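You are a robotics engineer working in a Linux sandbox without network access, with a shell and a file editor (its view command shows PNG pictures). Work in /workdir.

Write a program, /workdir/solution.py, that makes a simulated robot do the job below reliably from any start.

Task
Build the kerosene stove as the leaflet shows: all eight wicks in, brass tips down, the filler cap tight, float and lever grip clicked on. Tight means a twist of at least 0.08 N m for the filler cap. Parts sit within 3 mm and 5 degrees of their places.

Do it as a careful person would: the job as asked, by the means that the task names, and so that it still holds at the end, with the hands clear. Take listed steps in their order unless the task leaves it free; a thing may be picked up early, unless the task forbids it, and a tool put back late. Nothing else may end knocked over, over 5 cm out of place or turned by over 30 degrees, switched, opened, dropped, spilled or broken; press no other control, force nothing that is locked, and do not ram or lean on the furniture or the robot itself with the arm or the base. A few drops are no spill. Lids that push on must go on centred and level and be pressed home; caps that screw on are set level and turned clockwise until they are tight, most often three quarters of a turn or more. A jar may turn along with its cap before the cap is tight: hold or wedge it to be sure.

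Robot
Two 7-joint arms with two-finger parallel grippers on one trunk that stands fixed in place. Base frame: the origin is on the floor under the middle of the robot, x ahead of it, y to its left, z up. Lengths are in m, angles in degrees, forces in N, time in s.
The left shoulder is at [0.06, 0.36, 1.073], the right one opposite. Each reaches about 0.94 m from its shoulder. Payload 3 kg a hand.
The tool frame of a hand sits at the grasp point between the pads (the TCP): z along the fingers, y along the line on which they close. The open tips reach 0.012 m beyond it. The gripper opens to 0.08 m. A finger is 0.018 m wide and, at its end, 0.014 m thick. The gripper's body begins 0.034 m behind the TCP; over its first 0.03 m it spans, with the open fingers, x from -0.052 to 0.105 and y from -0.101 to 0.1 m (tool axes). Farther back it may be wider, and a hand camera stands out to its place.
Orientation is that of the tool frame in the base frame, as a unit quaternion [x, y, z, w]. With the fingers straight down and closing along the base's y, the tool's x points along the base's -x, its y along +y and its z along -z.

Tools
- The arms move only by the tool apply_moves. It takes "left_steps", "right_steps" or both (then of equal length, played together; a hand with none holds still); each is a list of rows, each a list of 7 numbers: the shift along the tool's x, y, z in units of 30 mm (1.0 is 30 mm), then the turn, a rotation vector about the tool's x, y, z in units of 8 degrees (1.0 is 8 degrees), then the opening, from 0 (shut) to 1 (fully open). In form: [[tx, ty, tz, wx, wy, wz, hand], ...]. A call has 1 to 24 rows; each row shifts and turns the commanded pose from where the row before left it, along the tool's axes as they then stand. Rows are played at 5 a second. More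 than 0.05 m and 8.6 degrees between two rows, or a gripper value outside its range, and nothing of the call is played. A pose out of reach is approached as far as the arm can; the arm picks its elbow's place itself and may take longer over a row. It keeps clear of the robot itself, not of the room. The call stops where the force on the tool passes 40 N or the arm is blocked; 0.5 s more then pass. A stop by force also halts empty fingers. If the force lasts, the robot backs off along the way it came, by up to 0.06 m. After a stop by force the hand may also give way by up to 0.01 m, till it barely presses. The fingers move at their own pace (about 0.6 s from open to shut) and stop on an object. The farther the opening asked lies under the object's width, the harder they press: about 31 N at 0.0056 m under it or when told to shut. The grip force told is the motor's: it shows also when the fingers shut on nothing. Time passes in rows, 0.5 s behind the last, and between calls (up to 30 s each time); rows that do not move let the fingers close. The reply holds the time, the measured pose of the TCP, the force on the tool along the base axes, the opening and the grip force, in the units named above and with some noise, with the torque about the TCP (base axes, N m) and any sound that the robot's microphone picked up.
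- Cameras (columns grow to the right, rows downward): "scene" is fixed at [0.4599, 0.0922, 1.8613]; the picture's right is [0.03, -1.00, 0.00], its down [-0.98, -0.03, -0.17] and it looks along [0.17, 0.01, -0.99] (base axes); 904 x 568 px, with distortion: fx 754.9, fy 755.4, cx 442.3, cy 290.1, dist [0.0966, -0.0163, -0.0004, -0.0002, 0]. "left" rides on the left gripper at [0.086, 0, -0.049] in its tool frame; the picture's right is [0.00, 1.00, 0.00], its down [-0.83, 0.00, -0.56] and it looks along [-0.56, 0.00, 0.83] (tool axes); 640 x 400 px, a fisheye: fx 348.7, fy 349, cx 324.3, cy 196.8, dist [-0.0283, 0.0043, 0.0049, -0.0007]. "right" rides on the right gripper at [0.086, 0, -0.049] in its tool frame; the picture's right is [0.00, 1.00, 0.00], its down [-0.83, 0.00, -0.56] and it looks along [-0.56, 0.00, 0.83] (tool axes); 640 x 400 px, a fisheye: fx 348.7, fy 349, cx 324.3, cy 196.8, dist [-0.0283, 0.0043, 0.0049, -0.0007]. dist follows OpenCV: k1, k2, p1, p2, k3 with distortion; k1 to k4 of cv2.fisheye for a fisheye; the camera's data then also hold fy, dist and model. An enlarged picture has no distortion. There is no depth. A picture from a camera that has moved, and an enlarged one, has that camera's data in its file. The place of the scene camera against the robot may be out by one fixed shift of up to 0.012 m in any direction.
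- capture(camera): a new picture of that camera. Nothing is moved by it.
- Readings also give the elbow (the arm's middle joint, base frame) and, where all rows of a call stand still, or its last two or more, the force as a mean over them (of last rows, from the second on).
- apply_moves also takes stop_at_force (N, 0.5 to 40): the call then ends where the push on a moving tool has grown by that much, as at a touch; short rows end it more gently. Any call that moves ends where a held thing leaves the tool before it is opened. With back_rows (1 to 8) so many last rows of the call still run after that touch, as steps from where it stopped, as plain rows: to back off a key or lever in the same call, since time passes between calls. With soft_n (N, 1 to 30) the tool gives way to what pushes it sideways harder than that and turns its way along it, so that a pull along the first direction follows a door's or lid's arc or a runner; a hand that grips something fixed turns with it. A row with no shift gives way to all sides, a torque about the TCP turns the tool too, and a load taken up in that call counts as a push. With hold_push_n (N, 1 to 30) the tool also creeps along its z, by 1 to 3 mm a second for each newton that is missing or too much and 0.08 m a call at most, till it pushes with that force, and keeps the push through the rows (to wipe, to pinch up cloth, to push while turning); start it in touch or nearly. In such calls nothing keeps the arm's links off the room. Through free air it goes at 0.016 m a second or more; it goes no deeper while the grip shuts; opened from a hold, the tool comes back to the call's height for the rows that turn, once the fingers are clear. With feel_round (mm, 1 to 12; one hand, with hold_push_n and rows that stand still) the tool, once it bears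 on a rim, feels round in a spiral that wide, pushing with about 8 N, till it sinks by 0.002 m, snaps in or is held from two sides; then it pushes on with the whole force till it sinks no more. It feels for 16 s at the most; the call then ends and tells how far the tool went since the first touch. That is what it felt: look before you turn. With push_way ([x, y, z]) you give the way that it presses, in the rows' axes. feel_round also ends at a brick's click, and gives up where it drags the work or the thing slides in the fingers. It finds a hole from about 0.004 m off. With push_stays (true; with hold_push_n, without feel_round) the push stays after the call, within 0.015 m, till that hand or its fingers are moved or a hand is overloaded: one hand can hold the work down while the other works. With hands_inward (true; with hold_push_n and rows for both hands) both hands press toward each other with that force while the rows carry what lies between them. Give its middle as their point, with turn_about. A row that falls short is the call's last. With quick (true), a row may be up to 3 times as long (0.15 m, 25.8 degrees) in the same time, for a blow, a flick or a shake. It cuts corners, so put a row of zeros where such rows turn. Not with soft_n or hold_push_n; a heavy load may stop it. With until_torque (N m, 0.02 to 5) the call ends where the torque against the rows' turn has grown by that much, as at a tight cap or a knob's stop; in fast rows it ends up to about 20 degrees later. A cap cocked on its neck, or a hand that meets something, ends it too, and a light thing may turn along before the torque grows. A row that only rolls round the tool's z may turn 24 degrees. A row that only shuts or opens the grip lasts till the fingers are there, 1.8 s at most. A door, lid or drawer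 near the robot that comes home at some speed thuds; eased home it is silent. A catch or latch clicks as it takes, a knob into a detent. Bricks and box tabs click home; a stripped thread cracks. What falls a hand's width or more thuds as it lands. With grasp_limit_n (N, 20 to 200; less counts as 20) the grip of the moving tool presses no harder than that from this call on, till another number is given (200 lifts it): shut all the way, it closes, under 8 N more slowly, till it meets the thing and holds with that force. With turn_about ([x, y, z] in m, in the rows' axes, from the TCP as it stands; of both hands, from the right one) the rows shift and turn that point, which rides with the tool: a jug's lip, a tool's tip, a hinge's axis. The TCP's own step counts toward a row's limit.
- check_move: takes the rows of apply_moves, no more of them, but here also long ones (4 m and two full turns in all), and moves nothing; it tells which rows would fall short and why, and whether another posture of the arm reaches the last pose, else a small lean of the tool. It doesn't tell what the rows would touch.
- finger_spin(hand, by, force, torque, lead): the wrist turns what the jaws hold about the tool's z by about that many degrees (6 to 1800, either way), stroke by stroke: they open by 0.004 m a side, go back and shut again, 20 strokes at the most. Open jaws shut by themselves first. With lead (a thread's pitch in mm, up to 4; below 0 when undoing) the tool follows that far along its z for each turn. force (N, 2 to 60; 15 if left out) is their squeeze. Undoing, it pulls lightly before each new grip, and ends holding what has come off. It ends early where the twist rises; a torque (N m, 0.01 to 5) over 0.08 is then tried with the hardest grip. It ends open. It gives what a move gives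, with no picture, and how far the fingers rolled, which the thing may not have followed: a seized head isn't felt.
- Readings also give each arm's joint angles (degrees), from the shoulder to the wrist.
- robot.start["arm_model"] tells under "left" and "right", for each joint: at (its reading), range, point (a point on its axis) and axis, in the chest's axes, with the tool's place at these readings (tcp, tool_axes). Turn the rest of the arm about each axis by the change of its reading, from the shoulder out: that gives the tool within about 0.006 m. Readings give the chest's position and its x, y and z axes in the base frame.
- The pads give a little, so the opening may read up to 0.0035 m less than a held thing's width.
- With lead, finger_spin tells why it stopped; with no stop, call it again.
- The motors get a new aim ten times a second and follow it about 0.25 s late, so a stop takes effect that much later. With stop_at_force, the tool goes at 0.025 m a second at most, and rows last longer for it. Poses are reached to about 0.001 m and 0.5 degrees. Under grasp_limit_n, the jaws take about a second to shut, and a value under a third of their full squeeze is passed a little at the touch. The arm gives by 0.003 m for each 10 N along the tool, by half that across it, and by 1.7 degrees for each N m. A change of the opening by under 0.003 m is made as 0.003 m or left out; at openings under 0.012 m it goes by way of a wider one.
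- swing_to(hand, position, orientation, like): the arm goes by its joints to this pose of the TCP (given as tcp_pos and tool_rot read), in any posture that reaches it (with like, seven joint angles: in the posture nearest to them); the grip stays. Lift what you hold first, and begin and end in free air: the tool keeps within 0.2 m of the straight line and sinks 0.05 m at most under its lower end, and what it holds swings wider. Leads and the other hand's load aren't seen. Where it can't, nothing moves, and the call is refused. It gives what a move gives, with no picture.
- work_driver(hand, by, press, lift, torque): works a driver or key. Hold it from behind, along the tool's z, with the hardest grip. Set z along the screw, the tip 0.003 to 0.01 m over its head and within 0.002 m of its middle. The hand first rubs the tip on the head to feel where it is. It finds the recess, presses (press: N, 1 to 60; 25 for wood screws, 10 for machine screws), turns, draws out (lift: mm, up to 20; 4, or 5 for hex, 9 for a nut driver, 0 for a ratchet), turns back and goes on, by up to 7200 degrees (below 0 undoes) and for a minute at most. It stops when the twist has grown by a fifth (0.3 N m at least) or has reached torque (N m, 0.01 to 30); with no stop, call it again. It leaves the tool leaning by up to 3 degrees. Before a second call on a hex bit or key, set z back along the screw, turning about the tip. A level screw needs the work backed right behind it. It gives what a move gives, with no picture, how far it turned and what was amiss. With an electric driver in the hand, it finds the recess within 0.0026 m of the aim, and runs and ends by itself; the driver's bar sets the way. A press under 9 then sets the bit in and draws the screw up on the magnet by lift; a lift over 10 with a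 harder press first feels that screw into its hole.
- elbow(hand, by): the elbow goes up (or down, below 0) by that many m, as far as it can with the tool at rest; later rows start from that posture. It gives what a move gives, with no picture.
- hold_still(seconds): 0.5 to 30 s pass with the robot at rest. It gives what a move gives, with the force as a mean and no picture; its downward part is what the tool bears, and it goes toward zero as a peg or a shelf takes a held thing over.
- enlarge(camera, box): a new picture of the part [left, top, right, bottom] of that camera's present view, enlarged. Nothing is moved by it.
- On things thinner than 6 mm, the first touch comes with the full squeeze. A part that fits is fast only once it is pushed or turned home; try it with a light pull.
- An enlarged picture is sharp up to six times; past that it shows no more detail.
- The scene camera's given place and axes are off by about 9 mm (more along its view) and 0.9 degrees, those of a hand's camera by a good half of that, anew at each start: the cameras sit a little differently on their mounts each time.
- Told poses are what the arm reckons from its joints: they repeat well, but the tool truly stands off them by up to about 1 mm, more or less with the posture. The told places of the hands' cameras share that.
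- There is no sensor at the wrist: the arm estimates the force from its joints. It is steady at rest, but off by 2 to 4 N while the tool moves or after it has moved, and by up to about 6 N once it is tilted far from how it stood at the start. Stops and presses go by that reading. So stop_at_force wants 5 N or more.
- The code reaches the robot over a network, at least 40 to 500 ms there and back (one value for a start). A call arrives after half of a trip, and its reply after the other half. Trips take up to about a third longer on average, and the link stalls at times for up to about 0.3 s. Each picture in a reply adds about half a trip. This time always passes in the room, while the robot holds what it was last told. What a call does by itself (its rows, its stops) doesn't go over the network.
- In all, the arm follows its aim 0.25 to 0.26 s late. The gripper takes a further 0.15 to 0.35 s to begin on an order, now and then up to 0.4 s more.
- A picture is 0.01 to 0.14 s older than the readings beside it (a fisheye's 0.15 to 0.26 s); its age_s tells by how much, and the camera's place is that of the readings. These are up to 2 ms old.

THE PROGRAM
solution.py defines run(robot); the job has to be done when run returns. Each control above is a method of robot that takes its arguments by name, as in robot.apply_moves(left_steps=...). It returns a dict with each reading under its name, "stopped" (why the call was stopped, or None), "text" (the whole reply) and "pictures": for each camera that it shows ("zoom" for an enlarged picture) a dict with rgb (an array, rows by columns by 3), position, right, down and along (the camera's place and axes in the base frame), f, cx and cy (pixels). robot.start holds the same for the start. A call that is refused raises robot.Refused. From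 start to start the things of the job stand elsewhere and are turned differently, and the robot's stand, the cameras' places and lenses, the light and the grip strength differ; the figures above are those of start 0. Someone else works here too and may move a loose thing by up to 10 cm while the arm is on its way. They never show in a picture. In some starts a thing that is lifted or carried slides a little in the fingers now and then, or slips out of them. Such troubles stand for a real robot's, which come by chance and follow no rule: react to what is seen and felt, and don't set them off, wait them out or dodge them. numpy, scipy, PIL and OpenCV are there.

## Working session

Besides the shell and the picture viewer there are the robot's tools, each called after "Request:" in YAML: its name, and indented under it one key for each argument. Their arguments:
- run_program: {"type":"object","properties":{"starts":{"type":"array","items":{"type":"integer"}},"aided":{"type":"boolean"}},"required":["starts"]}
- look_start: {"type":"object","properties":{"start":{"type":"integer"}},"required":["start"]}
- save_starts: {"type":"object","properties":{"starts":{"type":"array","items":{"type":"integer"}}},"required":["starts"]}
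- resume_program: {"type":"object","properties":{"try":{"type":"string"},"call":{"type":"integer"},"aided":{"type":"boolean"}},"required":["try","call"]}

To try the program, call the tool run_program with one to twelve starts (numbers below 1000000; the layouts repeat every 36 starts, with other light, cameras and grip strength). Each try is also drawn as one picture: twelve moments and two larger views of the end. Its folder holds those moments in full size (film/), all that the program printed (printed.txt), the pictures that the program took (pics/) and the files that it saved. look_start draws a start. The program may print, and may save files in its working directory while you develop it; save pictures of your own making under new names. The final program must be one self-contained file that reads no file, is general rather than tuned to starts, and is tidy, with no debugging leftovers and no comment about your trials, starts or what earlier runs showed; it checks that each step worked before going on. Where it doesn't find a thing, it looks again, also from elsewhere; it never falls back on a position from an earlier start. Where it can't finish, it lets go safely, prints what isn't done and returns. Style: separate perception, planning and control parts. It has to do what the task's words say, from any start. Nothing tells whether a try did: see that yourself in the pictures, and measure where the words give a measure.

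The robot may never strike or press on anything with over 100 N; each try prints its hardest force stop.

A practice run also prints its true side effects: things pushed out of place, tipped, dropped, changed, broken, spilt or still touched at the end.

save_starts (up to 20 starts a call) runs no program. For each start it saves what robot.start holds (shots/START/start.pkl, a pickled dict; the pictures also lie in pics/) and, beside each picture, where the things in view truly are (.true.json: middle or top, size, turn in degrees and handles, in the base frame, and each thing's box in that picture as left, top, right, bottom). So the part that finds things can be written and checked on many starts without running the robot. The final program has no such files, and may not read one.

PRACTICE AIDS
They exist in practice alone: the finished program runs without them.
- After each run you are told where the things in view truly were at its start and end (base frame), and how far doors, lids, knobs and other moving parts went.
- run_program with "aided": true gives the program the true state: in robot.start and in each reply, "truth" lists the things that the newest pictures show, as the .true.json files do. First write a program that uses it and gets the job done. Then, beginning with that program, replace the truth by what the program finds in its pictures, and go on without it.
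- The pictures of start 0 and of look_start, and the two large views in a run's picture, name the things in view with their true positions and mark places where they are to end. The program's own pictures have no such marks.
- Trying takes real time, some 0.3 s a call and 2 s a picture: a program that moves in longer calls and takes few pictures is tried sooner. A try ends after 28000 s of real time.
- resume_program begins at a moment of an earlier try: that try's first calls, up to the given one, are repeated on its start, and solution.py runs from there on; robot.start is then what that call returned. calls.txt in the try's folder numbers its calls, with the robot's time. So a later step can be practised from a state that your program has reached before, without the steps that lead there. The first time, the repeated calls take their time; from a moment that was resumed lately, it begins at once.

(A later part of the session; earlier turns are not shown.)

```bash
cd /workdir && cat src/a_geometry.py src/b_shapes.py src/c_vision.py
```

```text
"""Builds the eight-wick kerosene stove with two arms, by the hand cameras and by touch.

The file has five parts: geometry, the shapes of the things, perception, planning and control.
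Lengths are in metres unless a name or a note says millimetres. A pose is a 4 x 4 matrix; the
pose of a part has its origin in the middle of the part's foot and its z along the part's axis.
"""
from collections import namedtuple
from dataclasses import dataclass

import cv2
import numpy as np
from scipy.optimize import least_squares
from scipy.spatial.transform import Rotation

MM = 0.001
UP = np.array([0.0, 0.0, 1.0])
HANDS = ("left", "right")


# ======================================================================================
# Geometry
# ======================================================================================

def unit(v):
    return v / np.maximum(np.linalg.norm(v, axis=-1, keepdims=True), 1e-12)


def frame(rotation=np.eye(3), position=(0, 0, 0)):
    """A pose, or a stack of poses, from rotations and positions."""
    rotation, position = np.asarray(rotation, float), np.asarray(position, float)
    pose = np.zeros(np.broadcast_shapes(rotation.shape[:-2], position.shape[:-1]) + (4, 4))
    pose[..., :3, :3], pose[..., :3, 3], pose[..., 3, 3] = rotation, position, 1
    return pose


def shift(x=0.0, y=0.0, z=0.0):
    return frame(position=np.stack(np.broadcast_arrays(x, y, z), -1))


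def turn(axis, degrees):
    """The turn, or a stack of turns, about the axis "x", "y" or "z"."""
    vectors = np.radians(np.asarray(degrees, float))[..., None] * np.eye(3)["xyz".index(axis)]
    return frame(Rotation.from_rotvec(vectors.reshape(-1, 3)).as_matrix().reshape(vectors.shape + (3,)))


def twist(six):
    """The pose for a shift and a rotation vector."""
    six = np.asarray(six, float)
    return frame(Rotation.from_rotvec(six[..., 3:]).as_matrix(), six[..., :3])


def untwist(pose):
    return np.concatenate([pose[..., :3, 3], Rotation.from_matrix(pose[..., :3, :3]).as_rotvec()], -1)


def inverse(pose):
    return np.linalg.inv(pose)


def carry(pose, points):
    """Points given in the frame of a pose (or of a stack of poses), in the frame outside it."""
    points = np.asarray(points, float)
    if points.ndim == 1:
        return pose[..., :3, :3] @ points + pose[..., :3, 3]
    return points @ np.swapaxes(pose[..., :3, :3], -1, -2) + pose[..., None, :3, 3]


def with_axis(position, axis):
    """A pose with its z along the axis and its y level."""
    axis = unit(np.asarray(axis, float))
    side = np.cross(UP, axis)
    side = unit(side) if np.linalg.norm(side) > 1e-4 else np.array([0.0, 1.0, 0.0])
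    return frame(np.stack([np.cross(side, axis), side, axis], 1), position)


def polar(radius, degrees):
    return radius * np.cos(np.radians(degrees)), radius * np.sin(np.radians(degrees))


def angle_between(a, b):
    return np.degrees(np.arccos(np.clip(np.sum(unit(a) * unit(b), -1), -1, 1)))


def lean(pose):
    """By how many degrees the z of a pose leans from the vertical."""
    return angle_between(pose[..., :3, 2], UP)


def heading(pose):
    return np.degrees(np.arctan2(pose[..., 1, 0], pose[..., 0, 0]))


def wrapped(degrees):
    return (degrees + 180) % 360 - 180


def raised(pose, by):
    return shift(z=by) @ pose


def hand_down(yaw, tilt):
    """The tool's turn with its camera toward the heading `yaw` and its fingers leaning that way by `tilt`."""
    return turn("z", yaw) @ turn("y", -np.asarray(tilt)) @ turn("x", 180)


def grid(*axes):
    """Every combination of the values, one array for each axis."""
    return [a.ravel() for a in np.meshgrid(*axes, indexing="ij")]


class Turned:
    """A turned solid: a closed outline of (radius, height) in mm, anticlockwise, about an upright axis.

    The corners named in `faint` make no edge that a camera could rely on, the `blunt` ones only
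    where they bound the solid's image."""

    def __init__(self, outline, at=(0, 0), faint=(), blunt=(), clear=False):
        self.corners = np.array(outline, float) * MM
        self.at = np.array([*at, 0]) * MM
        self.faint, self.blunt, self.clear = faint, blunt, clear
        self.sides = np.roll(self.corners, -1, 0) - self.corners
        self.normals = unit(self.sides[:, ::-1] * [1, -1])
        self.radius = self.corners[:, 0].max()
        self.reach = np.hypot(*self.at[:2]) + self.radius
        self.foot, self.top = self.corners[:, 1].min(), self.corners[:, 1].max()

    def edges(self, eye, spacing):
        """Points and tangents of the rims and flanks that an eye sees if nothing is in between."""
        eye = eye - self.at
        reach, bearing = np.hypot(*eye[:2]), np.arctan2(eye[1], eye[0])
        points, tangents = [np.zeros((0, 3))], [np.zeros((0, 3))]
        for i, (r, z) in enumerate(self.corners):
            if r > 0 and i not in self.faint:
                a = np.linspace(0, 2 * np.pi, int(np.clip(2 * np.pi * r / spacing, 14, 150)), endpoint=False)
                before, after = [n[0] * (reach * np.cos(a - bearing) - r) + n[1] * (eye[2] - z) > 0
                                 for n in (self.normals[i - 1], self.normals[i])]
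                convex = self.sides[i - 1] @ self.normals[i] > 0
                a = a[before ^ after if i in self.blunt else before | after if convex else before & after]
                points.append(np.stack([r * np.cos(a), r * np.sin(a), z + 0 * a], 1))
                tangents.append(np.stack([-np.sin(a), np.cos(a), 0 * a], 1))
            (out, rise), (dr, dz) = self.normals[i], self.sides[i]
            if out > 0.2 and r + dr > 0 and abs(r - rise * (eye[2] - z) / out) < reach:
                spread = np.arccos((r - rise * (eye[2] - z) / out) / reach)
                count = int(np.clip(round(np.hypot(dr, dz) / spacing), 1, 40))
                along = (np.arange(count)[:, None] + 0.5) / count
                for a in (bearing - spread, bearing + spread):
                    line = np.array([dr * np.cos(a), dr * np.sin(a), dz])
                    points.append([r * np.cos(a), r * np.sin(a), z] + along * line)
                    tangents.append(np.tile(unit(line), (count, 1)))
        return np.vstack(points) + self.at, np.vstack(tangents)

    def hides(self, points, eye, slack=0.6 * MM):
        """Which points lie behind this solid as seen from the eye."""
        hidden = np.zeros(len(points), bool)
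        if self.clear:
            return hidden
        start, way = points - self.at, unit(eye - points)
        middle = np.array([0, 0, (self.foot + self.top) / 2])
        near = np.linalg.norm(np.cross(middle - start, way), axis=1) < np.hypot(self.radius, middle[2] - self.foot)
        start, way, far = start[near, None], way[near, None], np.linalg.norm(eye - points[near], axis=1)[:, None]
        (r, z), (dr, dz) = self.corners.T, self.sides.T
        flat = np.abs(dz) < 1e-6
        with np.errstate(divide="ignore", invalid="ignore"):
            t = (z - start[..., 2]) / way[..., 2]
            share = (np.linalg.norm(start[..., :2] + t[..., None] * way[..., :2], axis=-1) - r) / dr
            hit = flat & (t > slack) & (t < far) & (share >= 0) & (share <= 1)
            base, slope = r + dr / dz * (start[..., 2] - z), dr / dz * way[..., 2]
            a = np.sum(way[..., :2] ** 2, -1) - slope ** 2
            b = np.sum(way[..., :2] * start[..., :2], -1) - base * slope
            root = np.sqrt(b ** 2 - a * (np.sum(start[..., :2] ** 2, -1) - base ** 2))
            for t in ((-b - root) / a, (-b + root) / a):
                share = (start[..., 2] + t * way[..., 2] - z) / dz
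                hit |= ~flat & (t > slack) & (t < far) & (share >= 0) & (share <= 1)
        hidden[near] = hit.any(1)
        return hidden

    def skin(self, spacing):
        points = []
        for corner, side in zip(self.corners, self.sides):
            for share in np.linspace(0, 1, int(np.hypot(*side) / spacing) + 1, endpoint=False):
                r, z = corner + share * side
                a = np.linspace(0, 360, int(2 * np.pi * r / spacing) + 6, endpoint=False)
                points.append(np.stack([*polar(r, a), z + 0 * a], 1))
        return np.vstack(points) + self.at

    def pillars(self):
        ends = np.stack([self.corners, self.corners + self.sides], 1)[self.normals[:, 1] > 0.1]
        return [(*self.at[:2], 0, 0, 0, *sorted(e[:, 0]), e[:, 1].max()) for e in ends]


class Block:
    """A box: its ranges in mm along x, y and z, turned by `yaw` about the thing's axis and by `pitch` about its own y."""

    def __init__(self, xs, ys, zs, yaw=0, pitch=0):
        ranges = np.sort(np.array([xs, ys, zs], float)) * MM
        self.pose = turn("z", yaw) @ frame(position=ranges.mean(1)) @ turn("y", pitch)
        self.half = (ranges[:, 1] - ranges[:, 0]) / 2
        self.reach, self.top = np.hypot(*np.abs(ranges[:2]).max(1)), ranges[2, 1]

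    def edges(self, eye, spacing):
        eye = carry(inverse(self.pose), eye)
        points, tangents = [np.zeros((0, 3))], [np.zeros((0, 3))]
        for k, a, b in zip(*grid(range(3), (-1, 1), (-1, 1))):
            i, j = (k + 1) % 3, (k + 2) % 3
            if a * eye[i] > self.half[i] or b * eye[j] > self.half[j]:
                count = int(np.clip(2 * self.half[k] / spacing, 1, 80))
                line = np.zeros((count, 3))
                line[:, i], line[:, j], line[:, k] = a, b, (2 * np.arange(count) + 1) / count - 1
                points.append(line * self.half)
                tangents.append(np.tile(self.pose[:3, k], (count, 1)))
        return carry(self.pose, np.vstack(points)), np.vstack(tangents)

    def hides(self, points, eye, slack=0.6 * MM):
        back = inverse(self.pose)
        start, way = carry(back, points), carry(back, eye) - carry(back, points)
        far = np.linalg.norm(way, axis=1)
        with np.errstate(divide="ignore", invalid="ignore"):
            t = np.stack([(side * self.half - start) / unit(way) for side in (-1, 1)])
        return np.minimum(t.max(0).min(1), far) > np.maximum(t.min(0).max(1), 0) + slack

    def skin(self, spacing):
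        cells = np.stack(grid(*[np.linspace(-1, 1, int(2 * h / spacing) + 2) for h in self.half]), 1)
        return carry(self.pose, cells[np.abs(cells).max(1) == 1] * self.half)

    def pillars(self):
        return [(*self.pose[:2, 3], heading(self.pose), *self.half[:2], 0, 0, self.top)]


class Wire:
    """A straight edge between two points (mm) that hides nothing."""

    def __init__(self, start, end):
        self.ends = np.array([start, end], float) * MM
        self.reach, self.top = np.hypot(*self.ends[:, :2].T).max(), self.ends[:, 2].max()

    def edges(self, eye, spacing):
        line = self.ends[1] - self.ends[0]
        count = int(np.linalg.norm(line) / spacing) + 1
        return self.ends[0] + np.outer((np.arange(count) + 0.5) / count, line), np.tile(unit(line), (count, 1))

    def hides(self, points, eye):
        return np.zeros(len(points), bool)


class Shape:
    """A thing made of solids.

    `tint` weighs brightness, redness and yellowness by how well they show the thing's edges."""

    def __init__(self, solids, tint=(1.0, 1.0, 1.0)):
        self.solids, self.tint = solids, tint
        self.radius = max(s.reach for s in solids)
        self.height = max(s.top for s in solids)
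        self.middle = np.array([0, 0, self.height / 2])
        self.size = np.hypot(self.radius, self.height / 2)

    def hides(self, points, eye):
        hidden = np.zeros(len(points), bool)
        for solid in self.solids:
            hidden |= solid.hides(points, eye)
        return hidden

    def edges(self, eye, spacing):
        points, tangents = (np.vstack(p) for p in zip(*[s.edges(eye, spacing) for s in self.solids]))
        seen = ~self.hides(points, eye)
        return points[seen], tangents[seen]

    def skin(self, spacing=5 * MM):
        """Points all over the thing."""
        return np.vstack([s.skin(spacing) for s in self.solids])

    def pillars(self, pose):
        """The thing as upright pillars that reach down to the floor.

        A pillar is a ring round a rectangle: x, y, heading, half length, half width, the ring's
        inner and outer distance from the rectangle, and its top."""
        if lean(pose) > 10:
            level = turn("z", np.degrees(np.arctan2(pose[1, 2], pose[0, 2])))
            skins = [carry(inverse(level) @ pose, s.skin(self.size / 4)) for s in self.solids]
            return np.array([[*carry(level, (s.min(0) + s.max(0)) / 2)[:2], heading(level),
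                              *np.ptp(s, axis=0)[:2] / 2, 0, 0, s[:, 2].max()] for s in skins])
        rows = np.array([row for s in self.solids for row in s.pillars()], float)
        rows[:, [0, 1, 7]] = carry(pose, rows[:, [0, 1, 7]])
        rows[:, 2] += heading(pose)
        rows[:, 7] += np.sin(np.radians(lean(pose))) * (rows[:, 3] + rows[:, 6])
        return rows


# ======================================================================================
# The things: their shapes (mm), their seats on the tank and where to hold them
# ======================================================================================

def tube(inside, outside, foot, top, at=(0, 0)):
    return Turned([(inside, foot), (outside, foot), (outside, top), (inside, top)], at)


def place(at, height, yaw=0):
    return shift(at[0] * MM, at[1] * MM, height * MM) @ turn("z", yaw)


WICK_TUBES = [polar(42, 22.5 + 45 * k) for k in range(8)]
LEG_ANGLES = (0, 120, 240)
LEG_SOCKETS = [polar(85.7, a) for a in LEG_ANGLES]
NECK, FLOAT_SOCKET, LEVER_PIN = polar(84, 180), polar(84, -60), polar(114.1, 60)
RACK_HOLES = list(zip(*grid((-19, 19), (-57, -19, 19, 57))))

TANK = Shape([
    Turned([(0, 0), (99, 0), (99, 51.5), (0, 51.5)], faint=(1,)),
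    Turned([(0, 50), (70.1, 50), (70.1, 58.4), (60.7, 58.4), (60.7, 65.5), (48.5, 65.5), (48.5, 72.5),
            (28.1, 72.5), (28.1, 79.5), (0, 79.5)], faint=(1, 3, 5, 7)),
    *[tube(5.24, 6.4, 72, 84.5, at) for at in WICK_TUBES],
    *[tube(6.6, 8.4, 50, 59.6, at) for at in LEG_SOCKETS],
    tube(8.1, 9.6, 50, 63.6, NECK), tube(7.6, 9.85, 50, 64.3, FLOAT_SOCKET), tube(0, 3, 58, 69.3, LEVER_PIN),
    Block((70, 121), (-6, 6), (55, 58), yaw=60)])
RACK = Shape([Block((-34, 34), (-74, 74), (0, 45.3))], tint=(1, 1.5, 1.5))
MAT_THICKNESS, TALLEST = 10.6 * MM, 0.15
MAT = Shape([Block((-170, 170), (-439, 439), (-0.2, 0))], tint=(1, 1.5, 1.5))
LEAFLET_ROOM = Shape([Block((x, 600), (-700, 700), (0, 1.75 * (x - 170))) for x in range(185, 336, 25)])

WICK = Shape([Turned([(0, 0), (1.8, 0), (3.5, 5), (3.5, 91.7), (0, 91.7)], blunt=(1, 2))])
GRIP = Shape([Turned([(0, 14), (3.4, 14), (3.4, 1.3), (4.3, 0), (8.4, 0), (11.5, 4.6), (11.5, 19), (7.9, 23), (0, 23)],
                     faint=(1,), blunt=(5, 6))], tint=(0.5, 2, 0))
FLOAT = Shape([Turned([(0, 0), (4.9, 0), (6, 2.2), (6, 9.9), (11, 9.9), (11, 13.8), (0, 13.8)], faint=(3,), blunt=(1, 2, 4, 5)),
               Turned([(0, 13.8), (10, 13.8), (10, 24), (7, 27.7), (0, 27.7)], blunt=(2, 3), clear=True),
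               Turned([(0, 20.5), (4.5, 20.5), (3.6, 24), (0, 24)], blunt=(1, 2))], tint=(1, 1.5, 0.5))
CAP = Shape([Turned([(0, 11), (11.3, 11), (11.3, 1.9), (12.4, 0), (15, 0), (15, 13), (14.2, 14), (0, 14)], faint=(1,))],
            tint=(1, 1, 1.5))
THREAD_LENGTH, THREAD_DEGREES = 4 * MM, 720
INNER = Shape([tube(30.3, 32.4, 0, 90)])
OUTER = Shape([tube(50.3, 52.5, 0, 87)])
JACKET = Shape([tube(63.0, 65.2, 0, 82)])
PLATE = Shape([Turned([(0, 0), (28, 0), (30, 4.3), (30, 6), (37, 6), (37, 7.8), (7, 9.7), (7, 20), (0, 20)])])
STAND = Shape([tube(76, 92.8, 118.7, 123.2), *[tube(0, 4.5, 0, 118.7, at) for at in LEG_SOCKETS],
               *[Block((46.7, 91.8), (-2.3, 2.3), (123.2, 139.8), yaw=a) for a in LEG_ANGLES]], tint=(1, 0.3, 0.3))


def fingers(width):
    """The two fingers in the tool frame."""
    gap = width / MM / 2
    steps = [(0, 14.5, -6.5, 12), (8, 19, -12, -6.5), (8, 24, -17.5, -12), (8, 28, -34, -17.5)]
    return Shape([Block((-9.3, 9.3), (side * (gap + inner), side * (gap + outer)), (back, front))
                  for side in (-1, 1) for inner, outer, back, front in steps])


PALM = Shape([Block((-half, half), (-101, 101), (back, front))
              for half, back, front in ((22, -48, -34), (25, -62, -48), (28, -77, -62), (32, -125, -77))])
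WRIST = Shape([Block((-52, -22), (-21, 21), (-90, -43)), Block((71, 101), (-17, 17), (-65, -37), pitch=-34),
               Block((30, 70), (-15, 15), (-95, -55)), tube(0, 46, -280, -125)])
PADS = Shape([Wire(np.multiply(start, (1, side, 1)), np.multiply(end, (1, side, 1))) for side in (-1, 1) for start, end in (
    ((8.7, 40.8, 9.7), (8.7, 52.5, 9.7)), ((8.7, 49.5, -4.6), (8.7, 49.5, 8.4)), ((8.7, 54.45, -3.6), (8.7, 54.45, 7.4)),
    ((8.7, 41, -5.4), (8.7, 47.5, -5.4)), ((-8.7, 40.8, -5.6), (-8.7, 47.5, -5.6)), ((-8, 48.4, -5.6), (7, 48.4, -5.6)),
    ((-8.7, 40.15, -5.1), (-8.7, 40.15, 0.4)))], tint=(1, 0.3, 0.3))
FULL_WIDTH, TIP, PAD_HALF, PAD_MIDDLE = 0.08, 12 * MM, 9.3 * MM, 2.75 * MM


@dataclass
class Kind:
    """A kind of part. Lengths are in mm, heights from the part's foot."""
    step: int               # its number in the leaflet
    name: str
    shape: Shape
    seats: list             # its places, in the tank's frame
    lows: tuple             # how far down the fingertips come, the best first
    width: float            # its thickness between the pads
    play: tuple             # how much wider the jaws open to come round it, and to let it go
    drops: tuple            # the heights over its seat from which it may be let go, the best first
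    wall: float = 0         # how far from its axis it is held
    sides: int = 0          # how many ways round it fits; 0 for any
    cues: tuple = ()        # for a small part, the mixes of brightness, redness and yellowness that show it
    colour: tuple = ()      # and its own redness and yellowness
    fixing: str = ""        # what is done to it on its seat
    carrier: str = ""       # the part that it sits on, if not the tank


RED, DARK, YELLOW, BRASS = (0, 1, -0.3), (-1, 0, 0), (0, 0, 1), (0.2, -1.8, 1)
KINDS = [
    Kind(2, "lever grip", GRIP, [place(LEVER_PIN, 58.1)], (5, 11), 23, (14, 10), (1.8, 5),
         cues=(RED,), colour=(0.9, 0.55), fixing="click"),
    Kind(2, "float", FLOAT, [place(FLOAT_SOCKET, 54.8)], (14.5,), 20.4, (14, 10), (2.6,),
         cues=(RED, DARK), colour=(0.07, 0.09), fixing="click"),
    Kind(2, "filler cap", CAP, [place(NECK, 53.6)], (2.5, 6), 30, (12, 6), (4.3,),
         cues=(BRASS, YELLOW), colour=(0.28, 0.88), fixing="screw"),
    Kind(3, "wick", WICK, [place(at, 8.4) for at in WICK_TUBES], (76,), 7, (13, 10), (30, 40, 50)),
    Kind(4, "inner sleeve", INNER, [place((0, 0), 72.4)], (71,), 65, (15, 10), (1.5,)),
    Kind(5, "outer sleeve", OUTER, [place((0, 0), 65.4)], (78,), 2.2, (12, 4), (2, 4, 6, 9, 13), wall=51.4),
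    Kind(6, "heat jacket", JACKET, [place((0, 0), 58.4)], (72,), 2.2, (12, 5), (20, 23, 26), wall=64.1),
    Kind(7, "flame plate", PLATE, [place((0, 0), 156.4)], (10.5,), 14, (14, 10), (1.5,), carrier="inner sleeve"),
    Kind(8, "pot stand", STAND, [place((0, 0), 52.4)], (112,), 16.8, (14, 10), (2,), wall=84.4, sides=3)]

# ======================================================================================
# Perception
# ======================================================================================

def camera_pose(picture):
    axes = Rotation.from_matrix(np.stack([picture["right"], picture["down"], picture["along"]], 1))
    return frame(axes.as_matrix(), picture["position"])


class View:
    """An enlarged picture of a hand camera, with the camera's corrected pose."""

    def __init__(self, picture, tool, lens, mount, width):
        self.tool = frame((camera_pose(picture) @ inverse(lens))[:3, :3], tool[:3, 3])
        self.told = self.tool @ lens
        self.pose = self.told @ mount
        self.f, self.centre = picture["f"], np.array([picture["cx"], picture["cy"]])
        self.rgb = picture["rgb"]
        self.hidden_by = [(fingers(width), self.tool), (PALM, self.tool)]
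        red, green, blue = np.moveaxis(np.log(self.rgb.astype(np.float32) + 14), 2, 0)
        self.colour = np.stack([(red + green + blue) / 3, red - green, (red + green) / 2 - blue], 2)
        self.fields = {}

    @property
    def eye(self):
        return self.pose[:3, 3]

    def project(self, points):
        local = (points - self.eye) @ self.pose[:3, :3]
        return self.centre + self.f * local[..., :2] / np.maximum(local[..., 2:], 1e-3)

    def rays(self, pixels):
        local = np.concatenate([(pixels - self.centre) / self.f, np.ones(pixels.shape[:-1] + (1,))], -1)
        return unit(local @ self.pose[:3, :3].T)

    def pixel_size(self, points):
        return (points - self.eye) @ self.pose[:3, 2] / self.f

    def shows(self, points, others=()):
        """Which points are in the picture and not behind the hand or one of the (shape, pose) given."""
        pixels = self.project(points)
        seen = np.all((pixels > 3) & (pixels < np.array(self.rgb.shape[1::-1]) - 4), -1)
        for shape, pose in (*self.hidden_by, *others):
            back = inverse(pose)
            seen[seen] = ~shape.hides(carry(back, points[seen]), carry(back, self.eye))
        return seen

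    def tinted(self, tint):
        if tint not in self.fields:
            self.fields[tint] = cv2.GaussianBlur(self.colour * np.float32(tint), (0, 0), 1.0)
        return self.fields[tint]

    def edge_field(self, tint, blur):
        key = (tint, round(blur * 2))
        if key not in self.fields:
            self.fields[key] = edge_field(self.tinted(tint), max(key[1] / 2, 0.6))
        return self.fields[key]


def sample(image, pixels):
    """The image at any array of pixel positions."""
    flat = pixels.reshape(-1, 2).astype(np.float32)
    padded = np.zeros((-(-len(flat) // 1024) * 1024 + 1024, 2), np.float32)
    padded[:len(flat)] = flat
    values = cv2.remap(image, padded.reshape(-1, 1024, 2), None, cv2.INTER_LINEAR, borderMode=cv2.BORDER_REPLICATE)
    return values.reshape(len(padded), -1)[:len(flat)].reshape(pixels.shape[:-1] + image.shape[2:])


def edge_field(image, blur):
    """For each pixel the cosine and sine of twice the direction across its edge, scaled by how clear that is."""
    gx, gy = cv2.Sobel(image, -1, 1, 0, scale=1 / 8), cv2.Sobel(image, -1, 0, 1, scale=1 / 8)
    tensor = np.stack([(gx * gx - gy * gy).sum(2), (2 * gx * gy).sum(2), (gx * gx + gy * gy).sum(2)], 2)
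    floor = max(4 * float(np.percentile(tensor[::4, ::4, 2], 30)), 0.008 ** 2)
    tensor = cv2.GaussianBlur(tensor, (0, 0), blur)
    return tensor[..., :2] / (tensor[..., 2:] + 2 * floor)


def visible_edges(view, shape, pose, others=(), spacing=None):
    """The edge points of a shape that a view shows, and their tangents, in the base frame."""
    spacing = spacing or max(shape.size / 25, 5 * view.pixel_size(carry(pose, shape.middle)))
    points, tangents = shape.edges(carry(inverse(pose), view.eye), spacing)
    points, tangents = carry(pose, points), tangents @ pose[:3, :3].T
    seen = view.shows(points, others)
    return points[seen], tangents[seen]


def edge_support(view, tint, points, tangents, tolerance):
    """From -1 to 1 for each point: how clearly the picture has an edge there that runs along the tangent."""
    pixels = view.project(points)
    along = unit(view.project(points + tangents * MM) - pixels)
    blur = np.clip(tolerance / np.median(view.pixel_size(points)), 0.5, 12)
    field = sample(view.edge_field(tint, blur), pixels)
    return field[..., 0] * (along[..., 1] ** 2 - along[..., 0] ** 2) - field[..., 1] * 2 * along[..., 0] * along[..., 1]


def support(views, shape, pose, others=(), tolerance=0.3 * MM):
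    """The support of all edge points of a shape that the views show."""
    values = [np.zeros(0)]
    for view in views:
        points, tangents = visible_edges(view, shape, pose, others)
        if len(points):
            values.append(edge_support(view, shape.tint, points, tangents, tolerance))
    return np.concatenate(values)


def score(views, shape, pose, others=()):
    """How well the views bear out a shape at a pose: near 0 where it is not, over 0.5 where it is."""
    values = support(views, shape, pose, others)
    return values.sum() / (len(values) + 5)


def evidence(views, shape, pose, moves, tolerance, others=()):
    """For each of a stack of small moves (in the base frame), how much speaks for the shape at the moved pose."""
    total = np.zeros(len(moves))
    for view in views:
        points, tangents = visible_edges(view, shape, pose, others)
        if len(points):
            step = len(points) // 250 + 1
            moved, turned = carry(moves, points[::step]), tangents[::step] @ np.swapaxes(moves[:, :3, :3], 1, 2)
            total += (edge_support(view, shape.tint, moved, turned, tolerance) - 0.3).sum(1) * step
    return total


def best_move(views, shape, pose, moves, tolerance, others=()):
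    return moves[np.argmax(evidence(views, shape, pose, moves, tolerance, others))] @ pose


def nearest_edges(view, tint, points, tangents, reach):
    """For each point, the plane through the eye and the picture's edge beside it, and a weight for it."""
    pixels = view.project(points)
    along = unit(view.project(points + tangents * MM) - pixels)
    across = along[:, ::-1] * [1, -1]
    width = max(reach / np.median(view.pixel_size(points)), 1.5)
    steps = np.arange(-np.ceil(width) - 1, np.ceil(width) + 1.1, 0.5)
    line = pixels[:, None] + across[:, None] * steps[:, None]
    values = sum(sample(view.tinted(tint), line + k * along[:, None]) for k in (-1.5, 0, 1.5)) / 3
    slope, steps = np.linalg.norm(values[:, 2:] - values[:, :-2], axis=2), steps[1:-1]
    peaks = (slope[:, 1:-1] >= slope[:, :-2]) & (slope[:, 1:-1] > slope[:, 2:])
    merit = peaks * np.sqrt(slope[:, 1:-1]) * np.exp(-0.7 * (steps[1:-1] / width) ** 2)
    row, best = np.arange(len(points)), np.argmax(merit, 1) + 1
    before, top, after = slope[row, best - 1], slope[row, best], slope[row, best + 1]
    offset = steps[best] + np.clip(0.25 * (before - after) / np.minimum(before - 2 * top + after, -1e-9), -0.5, 0.5)
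    found = pixels + across * offset[:, None]
    normals = unit(np.cross(view.rays(found), view.rays(found + along)))
    return normals, peaks.any(1) * top ** 2 / (top ** 2 + 0.025 ** 2)


def refine(views, shape, pose, freedom, reaches, others=(), anchor=None, expected=None):
    """Moves a pose till the shape's edges lie on the edges in the views.

    `freedom` tells how far it may stray from the expected pose along (mm) and about (degrees) the axes
    of the `anchor` frame; `reaches` (mm) are how far off an edge is sought in each round."""
    expected = pose if expected is None else expected
    anchor = frame(position=expected[:3, 3]) if anchor is None else anchor
    stiffness = 1 / np.maximum(np.array(freedom) * np.repeat([MM, np.pi / 180], 3), 1e-7) ** 2
    back = inverse(anchor)
    for reach in np.array(reaches) * MM:
        planes = []
        for view in views:
            points, tangents = visible_edges(view, shape, pose, others)
            if len(points):
                normals, weights = nearest_edges(view, shape.tint, points, tangents, reach)
                noise = np.maximum(reach / 4, 0.6 * view.pixel_size(points))
                planes.append((carry(inverse(pose), points), normals @ anchor[:3, :3],
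                               normals @ (view.eye - anchor[:3, 3]), weights, noise))
        if not planes:
            break
        points, normals, levels, weights, noise = (np.concatenate(p) for p in zip(*planes))
        for _ in range(4):
            local = carry(back @ pose, points)
            miss = np.sum(local * normals, 1) - levels
            slopes = np.hstack([normals, np.cross(local, normals)])
            trust = weights / (noise ** 2 + miss ** 2) / 8
            strayed = untwist(back @ pose @ inverse(expected) @ anchor)
            step = np.linalg.solve((slopes.T * trust) @ slopes + np.diag(stiffness),
                                   -(slopes.T * trust) @ miss - stiffness * strayed)
            pose = anchor @ twist(strayed + step) @ back @ expected
    return pose
```

```bash
cd /workdir && cat src/d_scene.py src/e_planning.py
```

```text
def slides(span, step, rise=(0,)):
    """Level shifts in a square grid (mm), at each of the rises."""
    way = np.arange(-span, span + step / 2, step)
    return shift(*np.array(grid(way, way, rise)) * MM)


def about(point, moves):
    """Moves about a point, as moves in the base frame."""
    return frame(position=point) @ moves @ frame(position=-point)


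def green_rings(view):
    """Where the middle of the tank would be for each of the largest green patches in a view."""
    green = cv2.morphologyEx(np.uint8(view.tinted((1, 1, 1))[..., 1] < -0.12), cv2.MORPH_CLOSE, np.ones((7, 7)))
    outlines, middles = cv2.findContours(green, cv2.RETR_EXTERNAL, cv2.CHAIN_APPROX_NONE)[0], []
    for hull in sorted(map(cv2.convexHull, outlines), key=cv2.contourArea)[:-4:-1]:
        rays = view.rays(hull[:, 0].astype(float))
        span = max(angle_between(rays[:, None], rays).max(), 1)
        middles.append(view.eye + view.rays(np.array(cv2.minAreaRect(hull)[0])) * 99 * MM / np.sin(np.radians(span / 2)))
    return middles


def find_tank(view):
    """The tank's pose in a view that it mostly fills, or None."""
    for middle in green_rings(view)[:1]:
        pose = frame(position=middle - 30 * MM * UP)
        deeper = frame(position=np.outer(np.arange(-45, 46, 9) * MM, unit(middle - view.eye)))
        pose = fit_tank(view, best_move([view], TANK, pose, (deeper[:, None] @ slides(18, 3)).reshape(-1, 4, 4), 2 * MM))
        if score([view], TANK, pose) > 0.3:
            return pose
    return None


def fit_tank(view, pose):
    """The tank's pose in one view from a rough one, whichever way it is turned."""
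    pose = best_move([view], TANK, pose, slides(10, 1, (-8, -4, 0, 4, 8)), 1.2 * MM)
    pose = refine([view], TANK, pose, (9, 9, 9, 1, 1, 0), (3, 2))
    pose = best_move([view], TANK, pose, about(pose[:3, 3], turn("z", np.arange(0, 360, 1.5))), 0.8 * MM)
    return refine([view], TANK, pose, (9, 9, 9, 2, 2, 2), (2, 1.5, 1, 1, 0.7))


def find_tcp(view):
    """Where a view of the open fingers has the point between their pads, in the camera's frame; or None."""
    view.hidden_by = []
    pose = best_move([view], PADS, view.tool, slides(12, 1.2, np.arange(-12, 12.1, 1.2)), 0.7 * MM)
    pose = refine([view], PADS, pose, (3, 3, 3, 0.7, 0.7, 0.7), (1.5, 1, 0.7, 0.5))
    return carry(inverse(view.pose), pose[:3, 3]) if score([view], PADS, pose) > 0.5 else None


def calibrate(lens, views, sightings, tcp):
    """How a camera really sits on its mount, the tank's pose, and how far the views are still at odds.

    `sightings` are the tank's pose as each view has it, `tcp` is what find_tcp gave."""
    marks = np.array([[*polar(0.06, a), 0.075] for a in range(0, 360, 90)])
    seen = [carry(inverse(v.pose) @ pose, marks) for v, pose in zip(views, sightings)]

    def tank_pose(numbers):
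        return shift(*numbers[6:9]) @ turn("z", numbers[9])

    def misses(numbers):
        mount = twist(numbers[:6])
        off = [carry(v.told @ mount, s) - carry(tank_pose(numbers), marks) for v, s in zip(views, seen)]
        pads = np.zeros(3) if tcp is None else 4 * carry(lens @ mount, tcp)
        return np.concatenate([np.ravel(off) / MM, pads / MM, numbers[:3] / (8 * MM), numbers[3:6] / 0.015])

    fit = least_squares(misses, [0, 0, 0, 0, 0, 0, *sightings[0][:3, 3], heading(sightings[0])], x_scale="jac")
    return twist(fit.x[:6]), tank_pose(fit.x), np.abs(fit.fun[:-9]).max() * MM


def level_plane(centre, height, cell, behind):
    """A grid of points over the table, from its front to some way behind the centre."""
    xs, ys = np.arange(-0.29, behind, cell), np.arange(-0.6, 0.6, cell)
    return np.stack(np.broadcast_arrays(xs[:, None], ys, height), -1) + centre


def peaks(values, count, apart):
    """The places of the highest peaks of a map."""
    tops = np.argwhere(values == cv2.dilate(values, np.ones((2 * apart + 1, 2 * apart + 1))))
    return [tuple(top) for top in tops[np.argsort(-values[tuple(tops.T)])[:count]]]


def outline_places(views, shape, rest, yaws, centre, count):
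    """The poses at which a shape's outline from above shows best; it lies as in `rest`, turned by one of the yaws."""
    cell = 2 * MM
    points, tangents = shape.edges(carry(inverse(rest), 50 * UP), cell)
    points, tangents = carry(rest, points), tangents @ rest[:3, :3].T
    height = np.median(points[:, 2])
    level = np.abs(points[:, 2] - height) < 3 * MM
    plane = level_plane(centre, height, cell, 0.25)
    field, seen_by = np.zeros((2,) + plane.shape[:2], np.float32), np.zeros(plane.shape[:2], np.float32)
    for view in views:
        seen = view.shows(plane.reshape(-1, 3)).reshape(seen_by.shape)
        if seen.any():
            seen_by += seen
            for layer, way in zip(field, unit(np.array([[1.0, 0, 0], [1, 1, 0]]))):
                layer[seen] += edge_support(view, shape.tint, plane[seen], way, 0.8 * cell)
    field /= np.maximum(seen_by, 1)
    half, maps = int(np.linalg.norm(points[level, :2], axis=1).max() / cell) + 1, []
    for yaw in yaws:
        cells = np.round(carry(turn("z", yaw), points[level])[:, :2] / cell).astype(int) + half
        twice = 2 * (np.arctan2(tangents[level, 1], tangents[level, 0]) + np.radians(yaw))
        kernels = np.zeros((2, 2 * half + 1, 2 * half + 1), np.float32)
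        np.add.at(kernels, (slice(None), *cells.T), [np.cos(twice), np.sin(twice)])
        maps.append(sum(cv2.filter2D(f, -1, k, borderType=cv2.BORDER_CONSTANT) for f, k in zip(field, kernels)))
    return [shift(*plane[top][:2], centre[2]) @ turn("z", yaws[np.argmax([m[top] for m in maps])]) @ rest
            for top in peaks(np.max(maps, 0), count, 5)]


def spot_places(views, cues, centre, others, count):
    """The points at which a small spot stands out best in all the cues, where the views see past the other things."""
    plane = level_plane(centre, 0.01, 2.5 * MM, 0.13)
    total, seen_by = np.zeros(plane.shape[:2] + (len(cues),), np.float32), np.zeros(plane.shape[:2], np.float32)
    disc = cv2.getStructuringElement(cv2.MORPH_ELLIPSE, (15, 15))
    for view in views:
        seen = view.shows(plane.reshape(-1, 3), others).reshape(seen_by.shape)
        seen = cv2.erode(np.uint8(seen), np.ones((3, 3))) > 0
        seen_by += seen
        colours = sample(view.tinted((1, 1, 1)), view.project(plane))
        for k, cue in enumerate(cues):
            values = colours @ np.float32(cue)
            around = cv2.dilate(np.where(seen, cv2.erode(np.where(seen, values, 9), disc), -9), disc)
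            total[..., k] += cv2.GaussianBlur(np.where(seen, values - around, 0) ** 2, (0, 0), 2)
    spots = np.prod(total / (cv2.GaussianBlur(seen_by, (0, 0), 2)[..., None] + 0.5), 2)
    return [plane[top] for top in peaks(spots, count, 6)]


ANY_AXES = [np.array([*polar(np.sin(np.radians(tilt)), yaw), np.cos(np.radians(tilt))])
            for tilt, count in ((0, 1), (20, 8), (40, 14), (65, 14), (93, 22), (120, 10), (150, 8), (180, 1))
            for yaw in np.arange(count) * 360 / count]


def any_poses(views, shape, point, floor, others, count):
    """The likeliest poses of a small thing that lies any way up near a point, on or just under the floor's height."""
    moves, skin, found = slides(7.5, 1.5, (-10.5, -7, -3.5, 0)), shape.skin(), []
    for axis in ANY_AXES:
        pose = with_axis([*point[:2], floor], axis) @ frame(position=-shape.middle)
        pose = raised(pose, floor - carry(pose, skin)[:, 2].min())
        values = evidence(views, shape, pose, moves, 1.0 * MM, others)
        found.append((values.max(), moves[np.argmax(values)] @ pose))
    return [pose for _, pose in sorted(found, key=lambda entry: -entry[0])[:count]]


class Thing:
    """Something on the table, and where it was last seen."""

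    def __init__(self, name, shape, kind=None, seat=None):
        self.name, self.shape, self.kind, self.seat = name, shape, kind, seat
        self.small = bool(kind and kind.cues)
        self.round = bool(kind and not kind.sides)
        self.pose = None
        self.fitted = False

    @property
    def middle(self):
        return carry(self.pose, self.shape.middle)


class Scene:
    """What is known of the things on the table."""

    def __init__(self):
        self.tank, self.rack, self.mat = Thing("tank", TANK), Thing("wick block", RACK), Thing("mat", MAT)
        self.parts = [Thing(kind.name, kind.shape, kind, seat) for kind in KINDS for seat in kind.seats]
        self.unseen = None

    @property
    def floor(self):
        """The height of the mat's top."""
        return self.tank.pose[2, 3]

    def things(self, *left_out):
        return [t for t in (self.tank, self.rack, *self.parts) if t.pose is not None and t not in left_out]

    def bodies(self, *left_out):
        return [(t.shape, t.pose) for t in self.things(*left_out)]

    def seat(self, part):
        """The pose in which a part belongs."""
        seat = self.tank.pose @ part.seat
        for carrier in self.parts:
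            if carrier.name == part.kind.carrier and carrier.fitted:
                seat[:2, 3] = carry(carrier.pose, carrier.shape.height * UP)[:2]
        return seat

    def move_tank(self, pose):
        """Notes a new pose of the tank, which takes the fitted parts along."""
        for part in self.parts:
            if part.fitted:
                part.pose = pose @ inverse(self.tank.pose) @ part.pose
        self.tank.pose = pose

    def ground(self):
        """The mat and the table as pillars, or the height up to which things may stand that are not yet seen."""
        if self.unseen is not None:
            return np.array([[0, 0, 0, 2, 2, 0, 0, self.unseen]])
        return np.vstack([MAT.pillars(self.mat.pose), [0, 0, 0, 2, 2, 0, 0, self.floor - MAT_THICKNESS]])

    def obstacles(self, *left_out):
        """All that stands on the ground as pillars, with the room behind the mat in which the leaflet leans."""
        pillars = [shape.pillars(pose) for shape, pose in self.bodies(*left_out)]
        if self.tank.pose is not None:
            mat = shift(-0.055) @ frame(position=self.tank.pose[:3, 3]) if self.mat.pose is None else self.mat.pose
            pillars.append(LEAFLET_ROOM.pillars(mat))
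        return np.vstack([np.zeros((1, 8)), *pillars])

    def pillars(self, *left_out):
        return np.vstack([self.ground(), self.obstacles(*left_out)])

    def score(self, views, thing, pose):
        return score(views, thing.shape, pose, self.bodies(thing))

    def fit(self, views, thing, pose):
        """The pose of a thing near a rough one; upright and on the mat where the views come close to that."""
        shape, others, spin = thing.shape, self.bodies(thing), 0 if thing.round else 5
        if thing.kind is None or shape is WICK and lean(pose) < 1:
            pose = best_move(views, shape, pose, slides(3, 1), 0.8 * MM, others)
            return refine(views, shape, pose, (3, 3, 0, 0, 0, spin), (2, 1.5, 1, 1), others)
        if not thing.round:
            turns = about(pose[:3, 3], turn("z", np.arange(0, 360 / thing.kind.sides, 2)))
            pose = best_move(views, shape, pose, turns, 2 * MM, others)
        tilt, reaches = (15, (2, 1.5, 1.5, 1, 1, 0.7, 0.5)) if thing.small else (5, (5, 4, 3, 2, 2, 1.5, 1, 1))
        pose = refine(views, shape, pose, (5, 5, 5, tilt, tilt, spin), reaches, others, pose @ shift(z=0.7 * shape.height))
        if lean(pose) < 15:
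            upright = shift(*carry(pose, shape.middle)[:2], self.floor) @ turn("z", heading(pose))
            upright = refine(views, shape, upright, (3, 3, 0, 0, 0, spin), (1.5, 1, 0.7), others)
            if self.score(views, thing, upright) > self.score(views, thing, pose) - 0.05:
                return upright
        return pose

    def has_colour(self, views, part, pose):
        """Whether what the views show at a pose is more like this small part in colour than like the others."""
        points = carry(pose, part.shape.solids[0].skin(4 * MM))
        colours = [sample(view.colour, view.project(points[view.shows(points, self.bodies(part))])) for view in views]
        colours = np.vstack([np.zeros((1, 3)), *colours])[:, 1:]
        return part.kind is min((kind for kind in KINDS if kind.colour),
                                key=lambda kind: np.linalg.norm(np.median(colours, 0) - kind.colour))

    def choose(self, views, thing, poses, least):
        """Gives a thing the fitted pose that the views bear out best, or None if no score reaches `least`."""
        poses = [self.fit(views, thing, pose) for pose in poses]
        scores = [self.score(views, thing, pose) * (not thing.small or self.has_colour(views, thing, pose)) for pose in poses]
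        thing.pose = poses[np.argmax(scores)] if max(scores, default=0) >= least else None
        DBG(thing, scores, poses)
        return thing.pose is not None

    def find(self, views, thing):
        """Looks for one of the larger things all over the table."""
        centre, shape = self.tank.pose[:3, 3], thing.shape
        if thing is self.mat:
            return self.choose(views, thing, outline_places(views, shape, np.eye(4), np.arange(-12, 12.1, 0.5), centre, 1), 0.4)
        if shape is WICK:
            poses = [self.rack.pose @ place(at, 0) for at in RACK_HOLES]
        else:
            poses = outline_places(views, shape, np.eye(4), np.arange(0, 180, 4) if thing is self.rack else [0], centre, 6)
        poses = [pose for pose in poses if all(np.linalg.norm((pose - t.pose)[:2, 3]) > t.shape.radius
                                               for t in self.things(thing, self.rack))]
        if shape is WICK:
            return any(self.choose(views, thing, [pose], 0.35) for pose in poses)
        return self.choose(views, thing, poses, 0.45)

    def find_tank_again(self, views):
        """Looks for the tank all over the table; False if it isn't seen."""
        poses = []
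        for pose in outline_places(views, TANK, np.eye(4), [0], self.tank.pose[:3, 3], 3):
            pose = best_move(views, TANK, pose, about(pose[:3, 3], turn("z", np.arange(0, 360, 1.5))), 1 * MM)
            poses.append(refine(views, TANK, pose, (3, 3, 0, 0, 0, 3), (3, 2, 1.5, 1)))
        scores = [score(views, TANK, pose) for pose in poses]
        DBG("tank again", np.array(scores))
        if max(scores) > 0.35:
            self.move_tank(poses[np.argmax(scores)])
        return max(scores) > 0.35

    def spots(self, views, part):
        """The likeliest points for a small part."""
        spots = spot_places(views, part.kind.cues, self.tank.pose[:3, 3], self.bodies(part), 6)
        return [spot for spot in spots
                if all(np.linalg.norm(spot - t.middle) > 0.017 for t in self.things(part) if t.small)][:4]

    def follow(self, views, thing, span):
        """The pose of a thing that has at most slid `span` mm since it was last seen, and its score."""
        shape, others = thing.shape, self.bodies(thing)
        spin = 0 if thing.round and lean(thing.pose) < 10 else 2
        pose = best_move(views, shape, thing.pose, slides(span, 1), 0.8 * MM, others)
        pose = refine(views, shape, pose, (2, 2, 0, 0, 0, spin), (1.5, 1, 0.7, 0.5), others, frame(position=thing.middle))
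        return pose, self.score(views, thing, pose)

    def register(self, view):
        """Shifts a view from afar so that it has the tank where the tank is; False if it doesn't show the tank."""
        others = self.bodies(self.tank)
        pose = best_move([view], TANK, self.tank.pose, slides(6, 1), 1 * MM, others)
        pose = refine([view], TANK, pose, (2, 2, 2, 0, 0, 0), (2, 1.5, 1, 0.7), others)
        shown = self.score([view], self.tank, pose) > 0.35
        view.pose = frame(position=(self.tank.pose - pose)[:3, 3]) @ view.pose
        return shown

    def likeliest(self, views, part, poses):
        """The first of some poses unless a later one is clearly borne out better, and its score."""
        scores = [self.score(views, part, pose) for pose in poses]
        best = np.argmax(scores - 0.04 * np.arange(len(poses)))
        DBG("  likeliest", np.array(scores))
        return poses[best], scores[best]

    def in_hand(self, views, part, tool):
        """The pose of a part that may have slid or swung between the pads, and its score."""
        shape, others, pads = part.shape, self.bodies(part), tool @ shift(z=PAD_MIDDLE)
        droop = 5 if part.kind.wall else 1
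        freedom = np.array([2, 0.3, 2, droop, 4, droop / 2])
        reaches = (3, 2, 1.5, 1, 1, 0.7) if part.kind.wall else (1.5, 1, 1, 0.7, 0.5)
        along, out, swing, sag = grid(np.arange(-8, 8.1, 2), np.arange(-4, 12.1, 2), np.arange(-24, 24.1, 2),
                                      np.arange(-8, 8.1, 2) if part.kind.wall else [0])
        slips = pads @ shift(along * MM, 0, out * MM) @ turn("y", swing) @ turn("x", sag) @ inverse(pads)
        slipped = best_move(views, shape, part.pose, slips, 1.2 * MM, others)
        return self.likeliest(views, part, [refine(views, shape, pose, share * freedom, reaches, others, pads)
                                            for pose, share in ((part.pose, 0.15), (part.pose, 1), (slipped, 1))])

    def on_seat(self, views, part, highest):
        """The pose of a part that was let go on its seat and may stand up to `highest` over it, and its score."""
        shape, others, seat, moves = part.shape, self.bodies(part), self.seat(part), slides(2, 1)
        poses = raised(seat, np.arange(0, highest, 1.5 * MM))
        values = np.array([evidence(views, shape, pose, moves, 0.6 * MM, others) for pose in poses])
        rises = [0, *{top[0] for top in peaks(values.max(1, keepdims=True), 3, 1)} - {0}]
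        poses = [moves[np.argmax(values[rise])] @ poses[rise] for rise in rises]
        freedom = (1.5, 1.5, 1.5, 2, 2, 0 if part.round else 2)
        return self.likeliest(views, part, [refine(views, shape, pose, freedom, (1.5, 1, 1, 0.7), others,
                                                   pose @ shift(z=0.7 * shape.height)) for pose in poses])


def DBG(*a):
    pass


# ======================================================================================
# Planning
# ======================================================================================

class Kinematics:
    """One arm's joints: where they put the tool, and which angles reach a pose with the elbow up."""

    def __init__(self, model, chest, tool):
        self.at, (self.low, self.high) = np.array(model["at"]), np.array(model["range"]).T
        self.points, self.axes = carry(chest, model["point"]), unit(np.array(model["axis"]) @ chest[:3, :3].T)
        self.tool = tool
        swing, stretch, nod, roll = grid(np.arange(-90, 91, 15), (0, 0.5, 1), (-35, 0, 35),
                                         np.arange(self.low[6] + 15, self.high[6], 20))
        self.seeds = np.stack([swing, 70 * stretch - 25, 0 * roll, 150 - 95 * stretch, 0 * roll,
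                               55 + 25 * stretch + nod, roll], 1)
        self.seed_poses = self.forward(self.seeds)[0]

    def forward(self, joints):
        """The tool's pose, and a point on each joint's axis and that axis."""
        pose, points, axes = frame(position=0 * joints[..., :3]), [], []
        for i, (point, axis) in enumerate(zip(self.points, self.axes)):
            points.append(carry(pose, point))
            axes.append(pose[..., :3, :3] @ axis)
            angle, cross = np.radians(joints[..., i] - self.at[i])[..., None, None], np.cross(np.eye(3), axis)
            rotation = np.eye(3) + np.sin(angle) * cross + (1 - np.cos(angle)) * (cross @ cross)
            pose = pose @ frame(rotation, point - rotation @ point)
        return pose @ self.tool, np.stack(points, -2), np.stack(axes, -2)

    def solve(self, poses):
        """Joint angles for a stack of poses, and how strained they are (infinite where none reach)."""
        weights = np.array([0.1, 0.1, 0.1, 1])
        a, b = [(p[:, :3] * weights).reshape(len(p), -1) for p in (poses, self.seed_poses)]
        joints = self.seeds[np.argmin(np.sum(b * b, 1) - 2 * a @ b.T, 1)]
        for k in range(24):
            tool, points, axes = self.forward(joints)
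            rotation = Rotation.from_matrix(poses[:, :3, :3] @ np.swapaxes(tool[:, :3, :3], 1, 2)).as_rotvec()
            miss = np.hstack([poses[:, :3, 3] - tool[:, :3, 3], 0.3 * rotation])
            slopes = np.concatenate([np.cross(axes, tool[:, None, :3, 3] - points), 0.3 * axes], 2)
            pull = np.array([0, 0, 0.003, 0, 0, 0, 0]) * (k < 18)
            gain = slopes @ np.swapaxes(slopes, 1, 2) + np.diag(pull + 0.001)
            step = np.linalg.solve(gain, slopes @ miss[..., None] - (pull * np.radians(joints))[..., None])[..., 0]
            step /= np.maximum(np.abs(step).max(1, keepdims=True) / 0.4, 1)
            joints = np.clip(joints + np.degrees(step), self.low + 4, self.high - 4)
        room = np.minimum(joints - self.low, self.high - joints)
        strain = np.sum(np.clip(1 - room / 25, 0, 1) ** 2, 1) * 2 + (np.maximum(70 - joints[:, 3], 0) / 22) ** 2
        strain += (joints[:, 2] / 40) ** 2 + (joints[:, 4] / 110) ** 2
        return joints, np.where((np.linalg.norm(miss, axis=1) < 2 * MM) & (joints[:, 3] > 40), strain, np.inf)

    def bones(self, joints):
        """Eight points along the forearm, and two along the hand."""
        tool, points, _ = self.forward(joints)
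        elbow, wrist = points[..., 3:4, :], points[..., 5:6, :]
        hand = carry(tool, [[0, 0, -0.2], [0, 0, -0.08]])
        return np.concatenate([elbow + np.linspace(0, 1, 8)[:, None] * (wrist - elbow), hand], -2)


def clearance(points, pillars, enough):
    """For each set of points its least distance from the pillars, counted up to `enough`."""
    flat = points.reshape(-1, 3)
    gaps = np.full(len(flat), enough)
    low = np.flatnonzero(flat[:, 2] < pillars[:, 7].max() + enough)
    low = low[np.argsort(flat[low, 2])]
    xs, ys, zs = flat[low].T.copy()
    for x, y, yaw, length, width, inner, outer, top in pillars:
        count, span = np.searchsorted(zs, top + enough), np.hypot(length, width) + outer + enough
        near = np.flatnonzero((np.abs(xs[:count] - x) < span) & (np.abs(ys[:count] - y) < span))
        (cos, sin), dx, dy = polar(1, yaw), xs[near] - x, ys[near] - y
        out = np.hypot(np.maximum(np.abs(cos * dx + sin * dy) - length, 0),
                       np.maximum(np.abs(cos * dy - sin * dx) - width, 0))
        gap = np.hypot(np.maximum(np.maximum(inner - out, out - outer), 0), np.maximum(zs[near] - top, 0))
        gaps[low[near]] = np.minimum(gaps[low[near]], gap)
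    return gaps.reshape(points.shape[:-1]).min(-1)


def gaps_at(poses, skin, pillars, least, enough):
    """The clearance of a skin at each pose; where that is under `least`, a sparse part of the skin tells."""
    gaps = np.full(len(poses), enough)
    for step in (23, 5, 1):
        open_ = gaps >= least
        if open_.any():
            gaps[open_] = clearance(carry(poses[open_], skin[::step]), pillars, enough if step == 1 else least)
    return gaps


def straight(start, goal, spin=None):
    """The way from start to goal, as a function of the share done; `spin` is its turn about the vertical."""
    if spin is None:
        spin = wrapped(heading(goal @ turn("z", 90)) - heading(start @ turn("z", 90)))
    rest = untwist(inverse(start) @ turn("z", -spin) @ goal)[3:]

    def way(share):
        poses = turn("z", share * spin) @ start @ twist(np.outer(share, [0, 0, 0, *rest]))
        poses[:, :3, 3] = start[:3, 3] + np.outer(share, (goal - start)[:3, 3])
        return poses
    return way


def jointwise(kinematics, start, goal, ends):
    """The way on which all joints turn evenly between the two sets of angles in `ends`."""
    first, last = untwist(inverse(kinematics.forward(ends)[0]) @ np.array([start, goal]))

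    def way(share):
        mix = share[:, None]
        return kinematics.forward(ends[0] + mix * (ends[1] - ends[0]))[0] @ twist(first + mix * (last - first))
    return way


def paced(way, pace):
    """Poses along a way that ease in and out, at most `pace` and 8 degrees apart."""
    share = np.linspace(0, 1, 41)
    poses = way(share)
    steps = np.linalg.norm(untwist(inverse(poses[:-1]) @ poses[1:]).reshape(-1, 2, 3), axis=2)
    rows = np.concatenate([[0], np.cumsum(np.max(steps / [pace, np.radians(8)], 1) + 1e-6)])
    count = int(np.ceil(rows[-1] + 1.5)) if rows[-1] > 0.5 else 1
    speeds = np.minimum(np.minimum(np.arange(1, count + 1), np.arange(count, 0, -1)) / 2.5, 1)
    return way(np.interp(np.cumsum(speeds) / speeds.sum() * rows[-1], rows, share))
```

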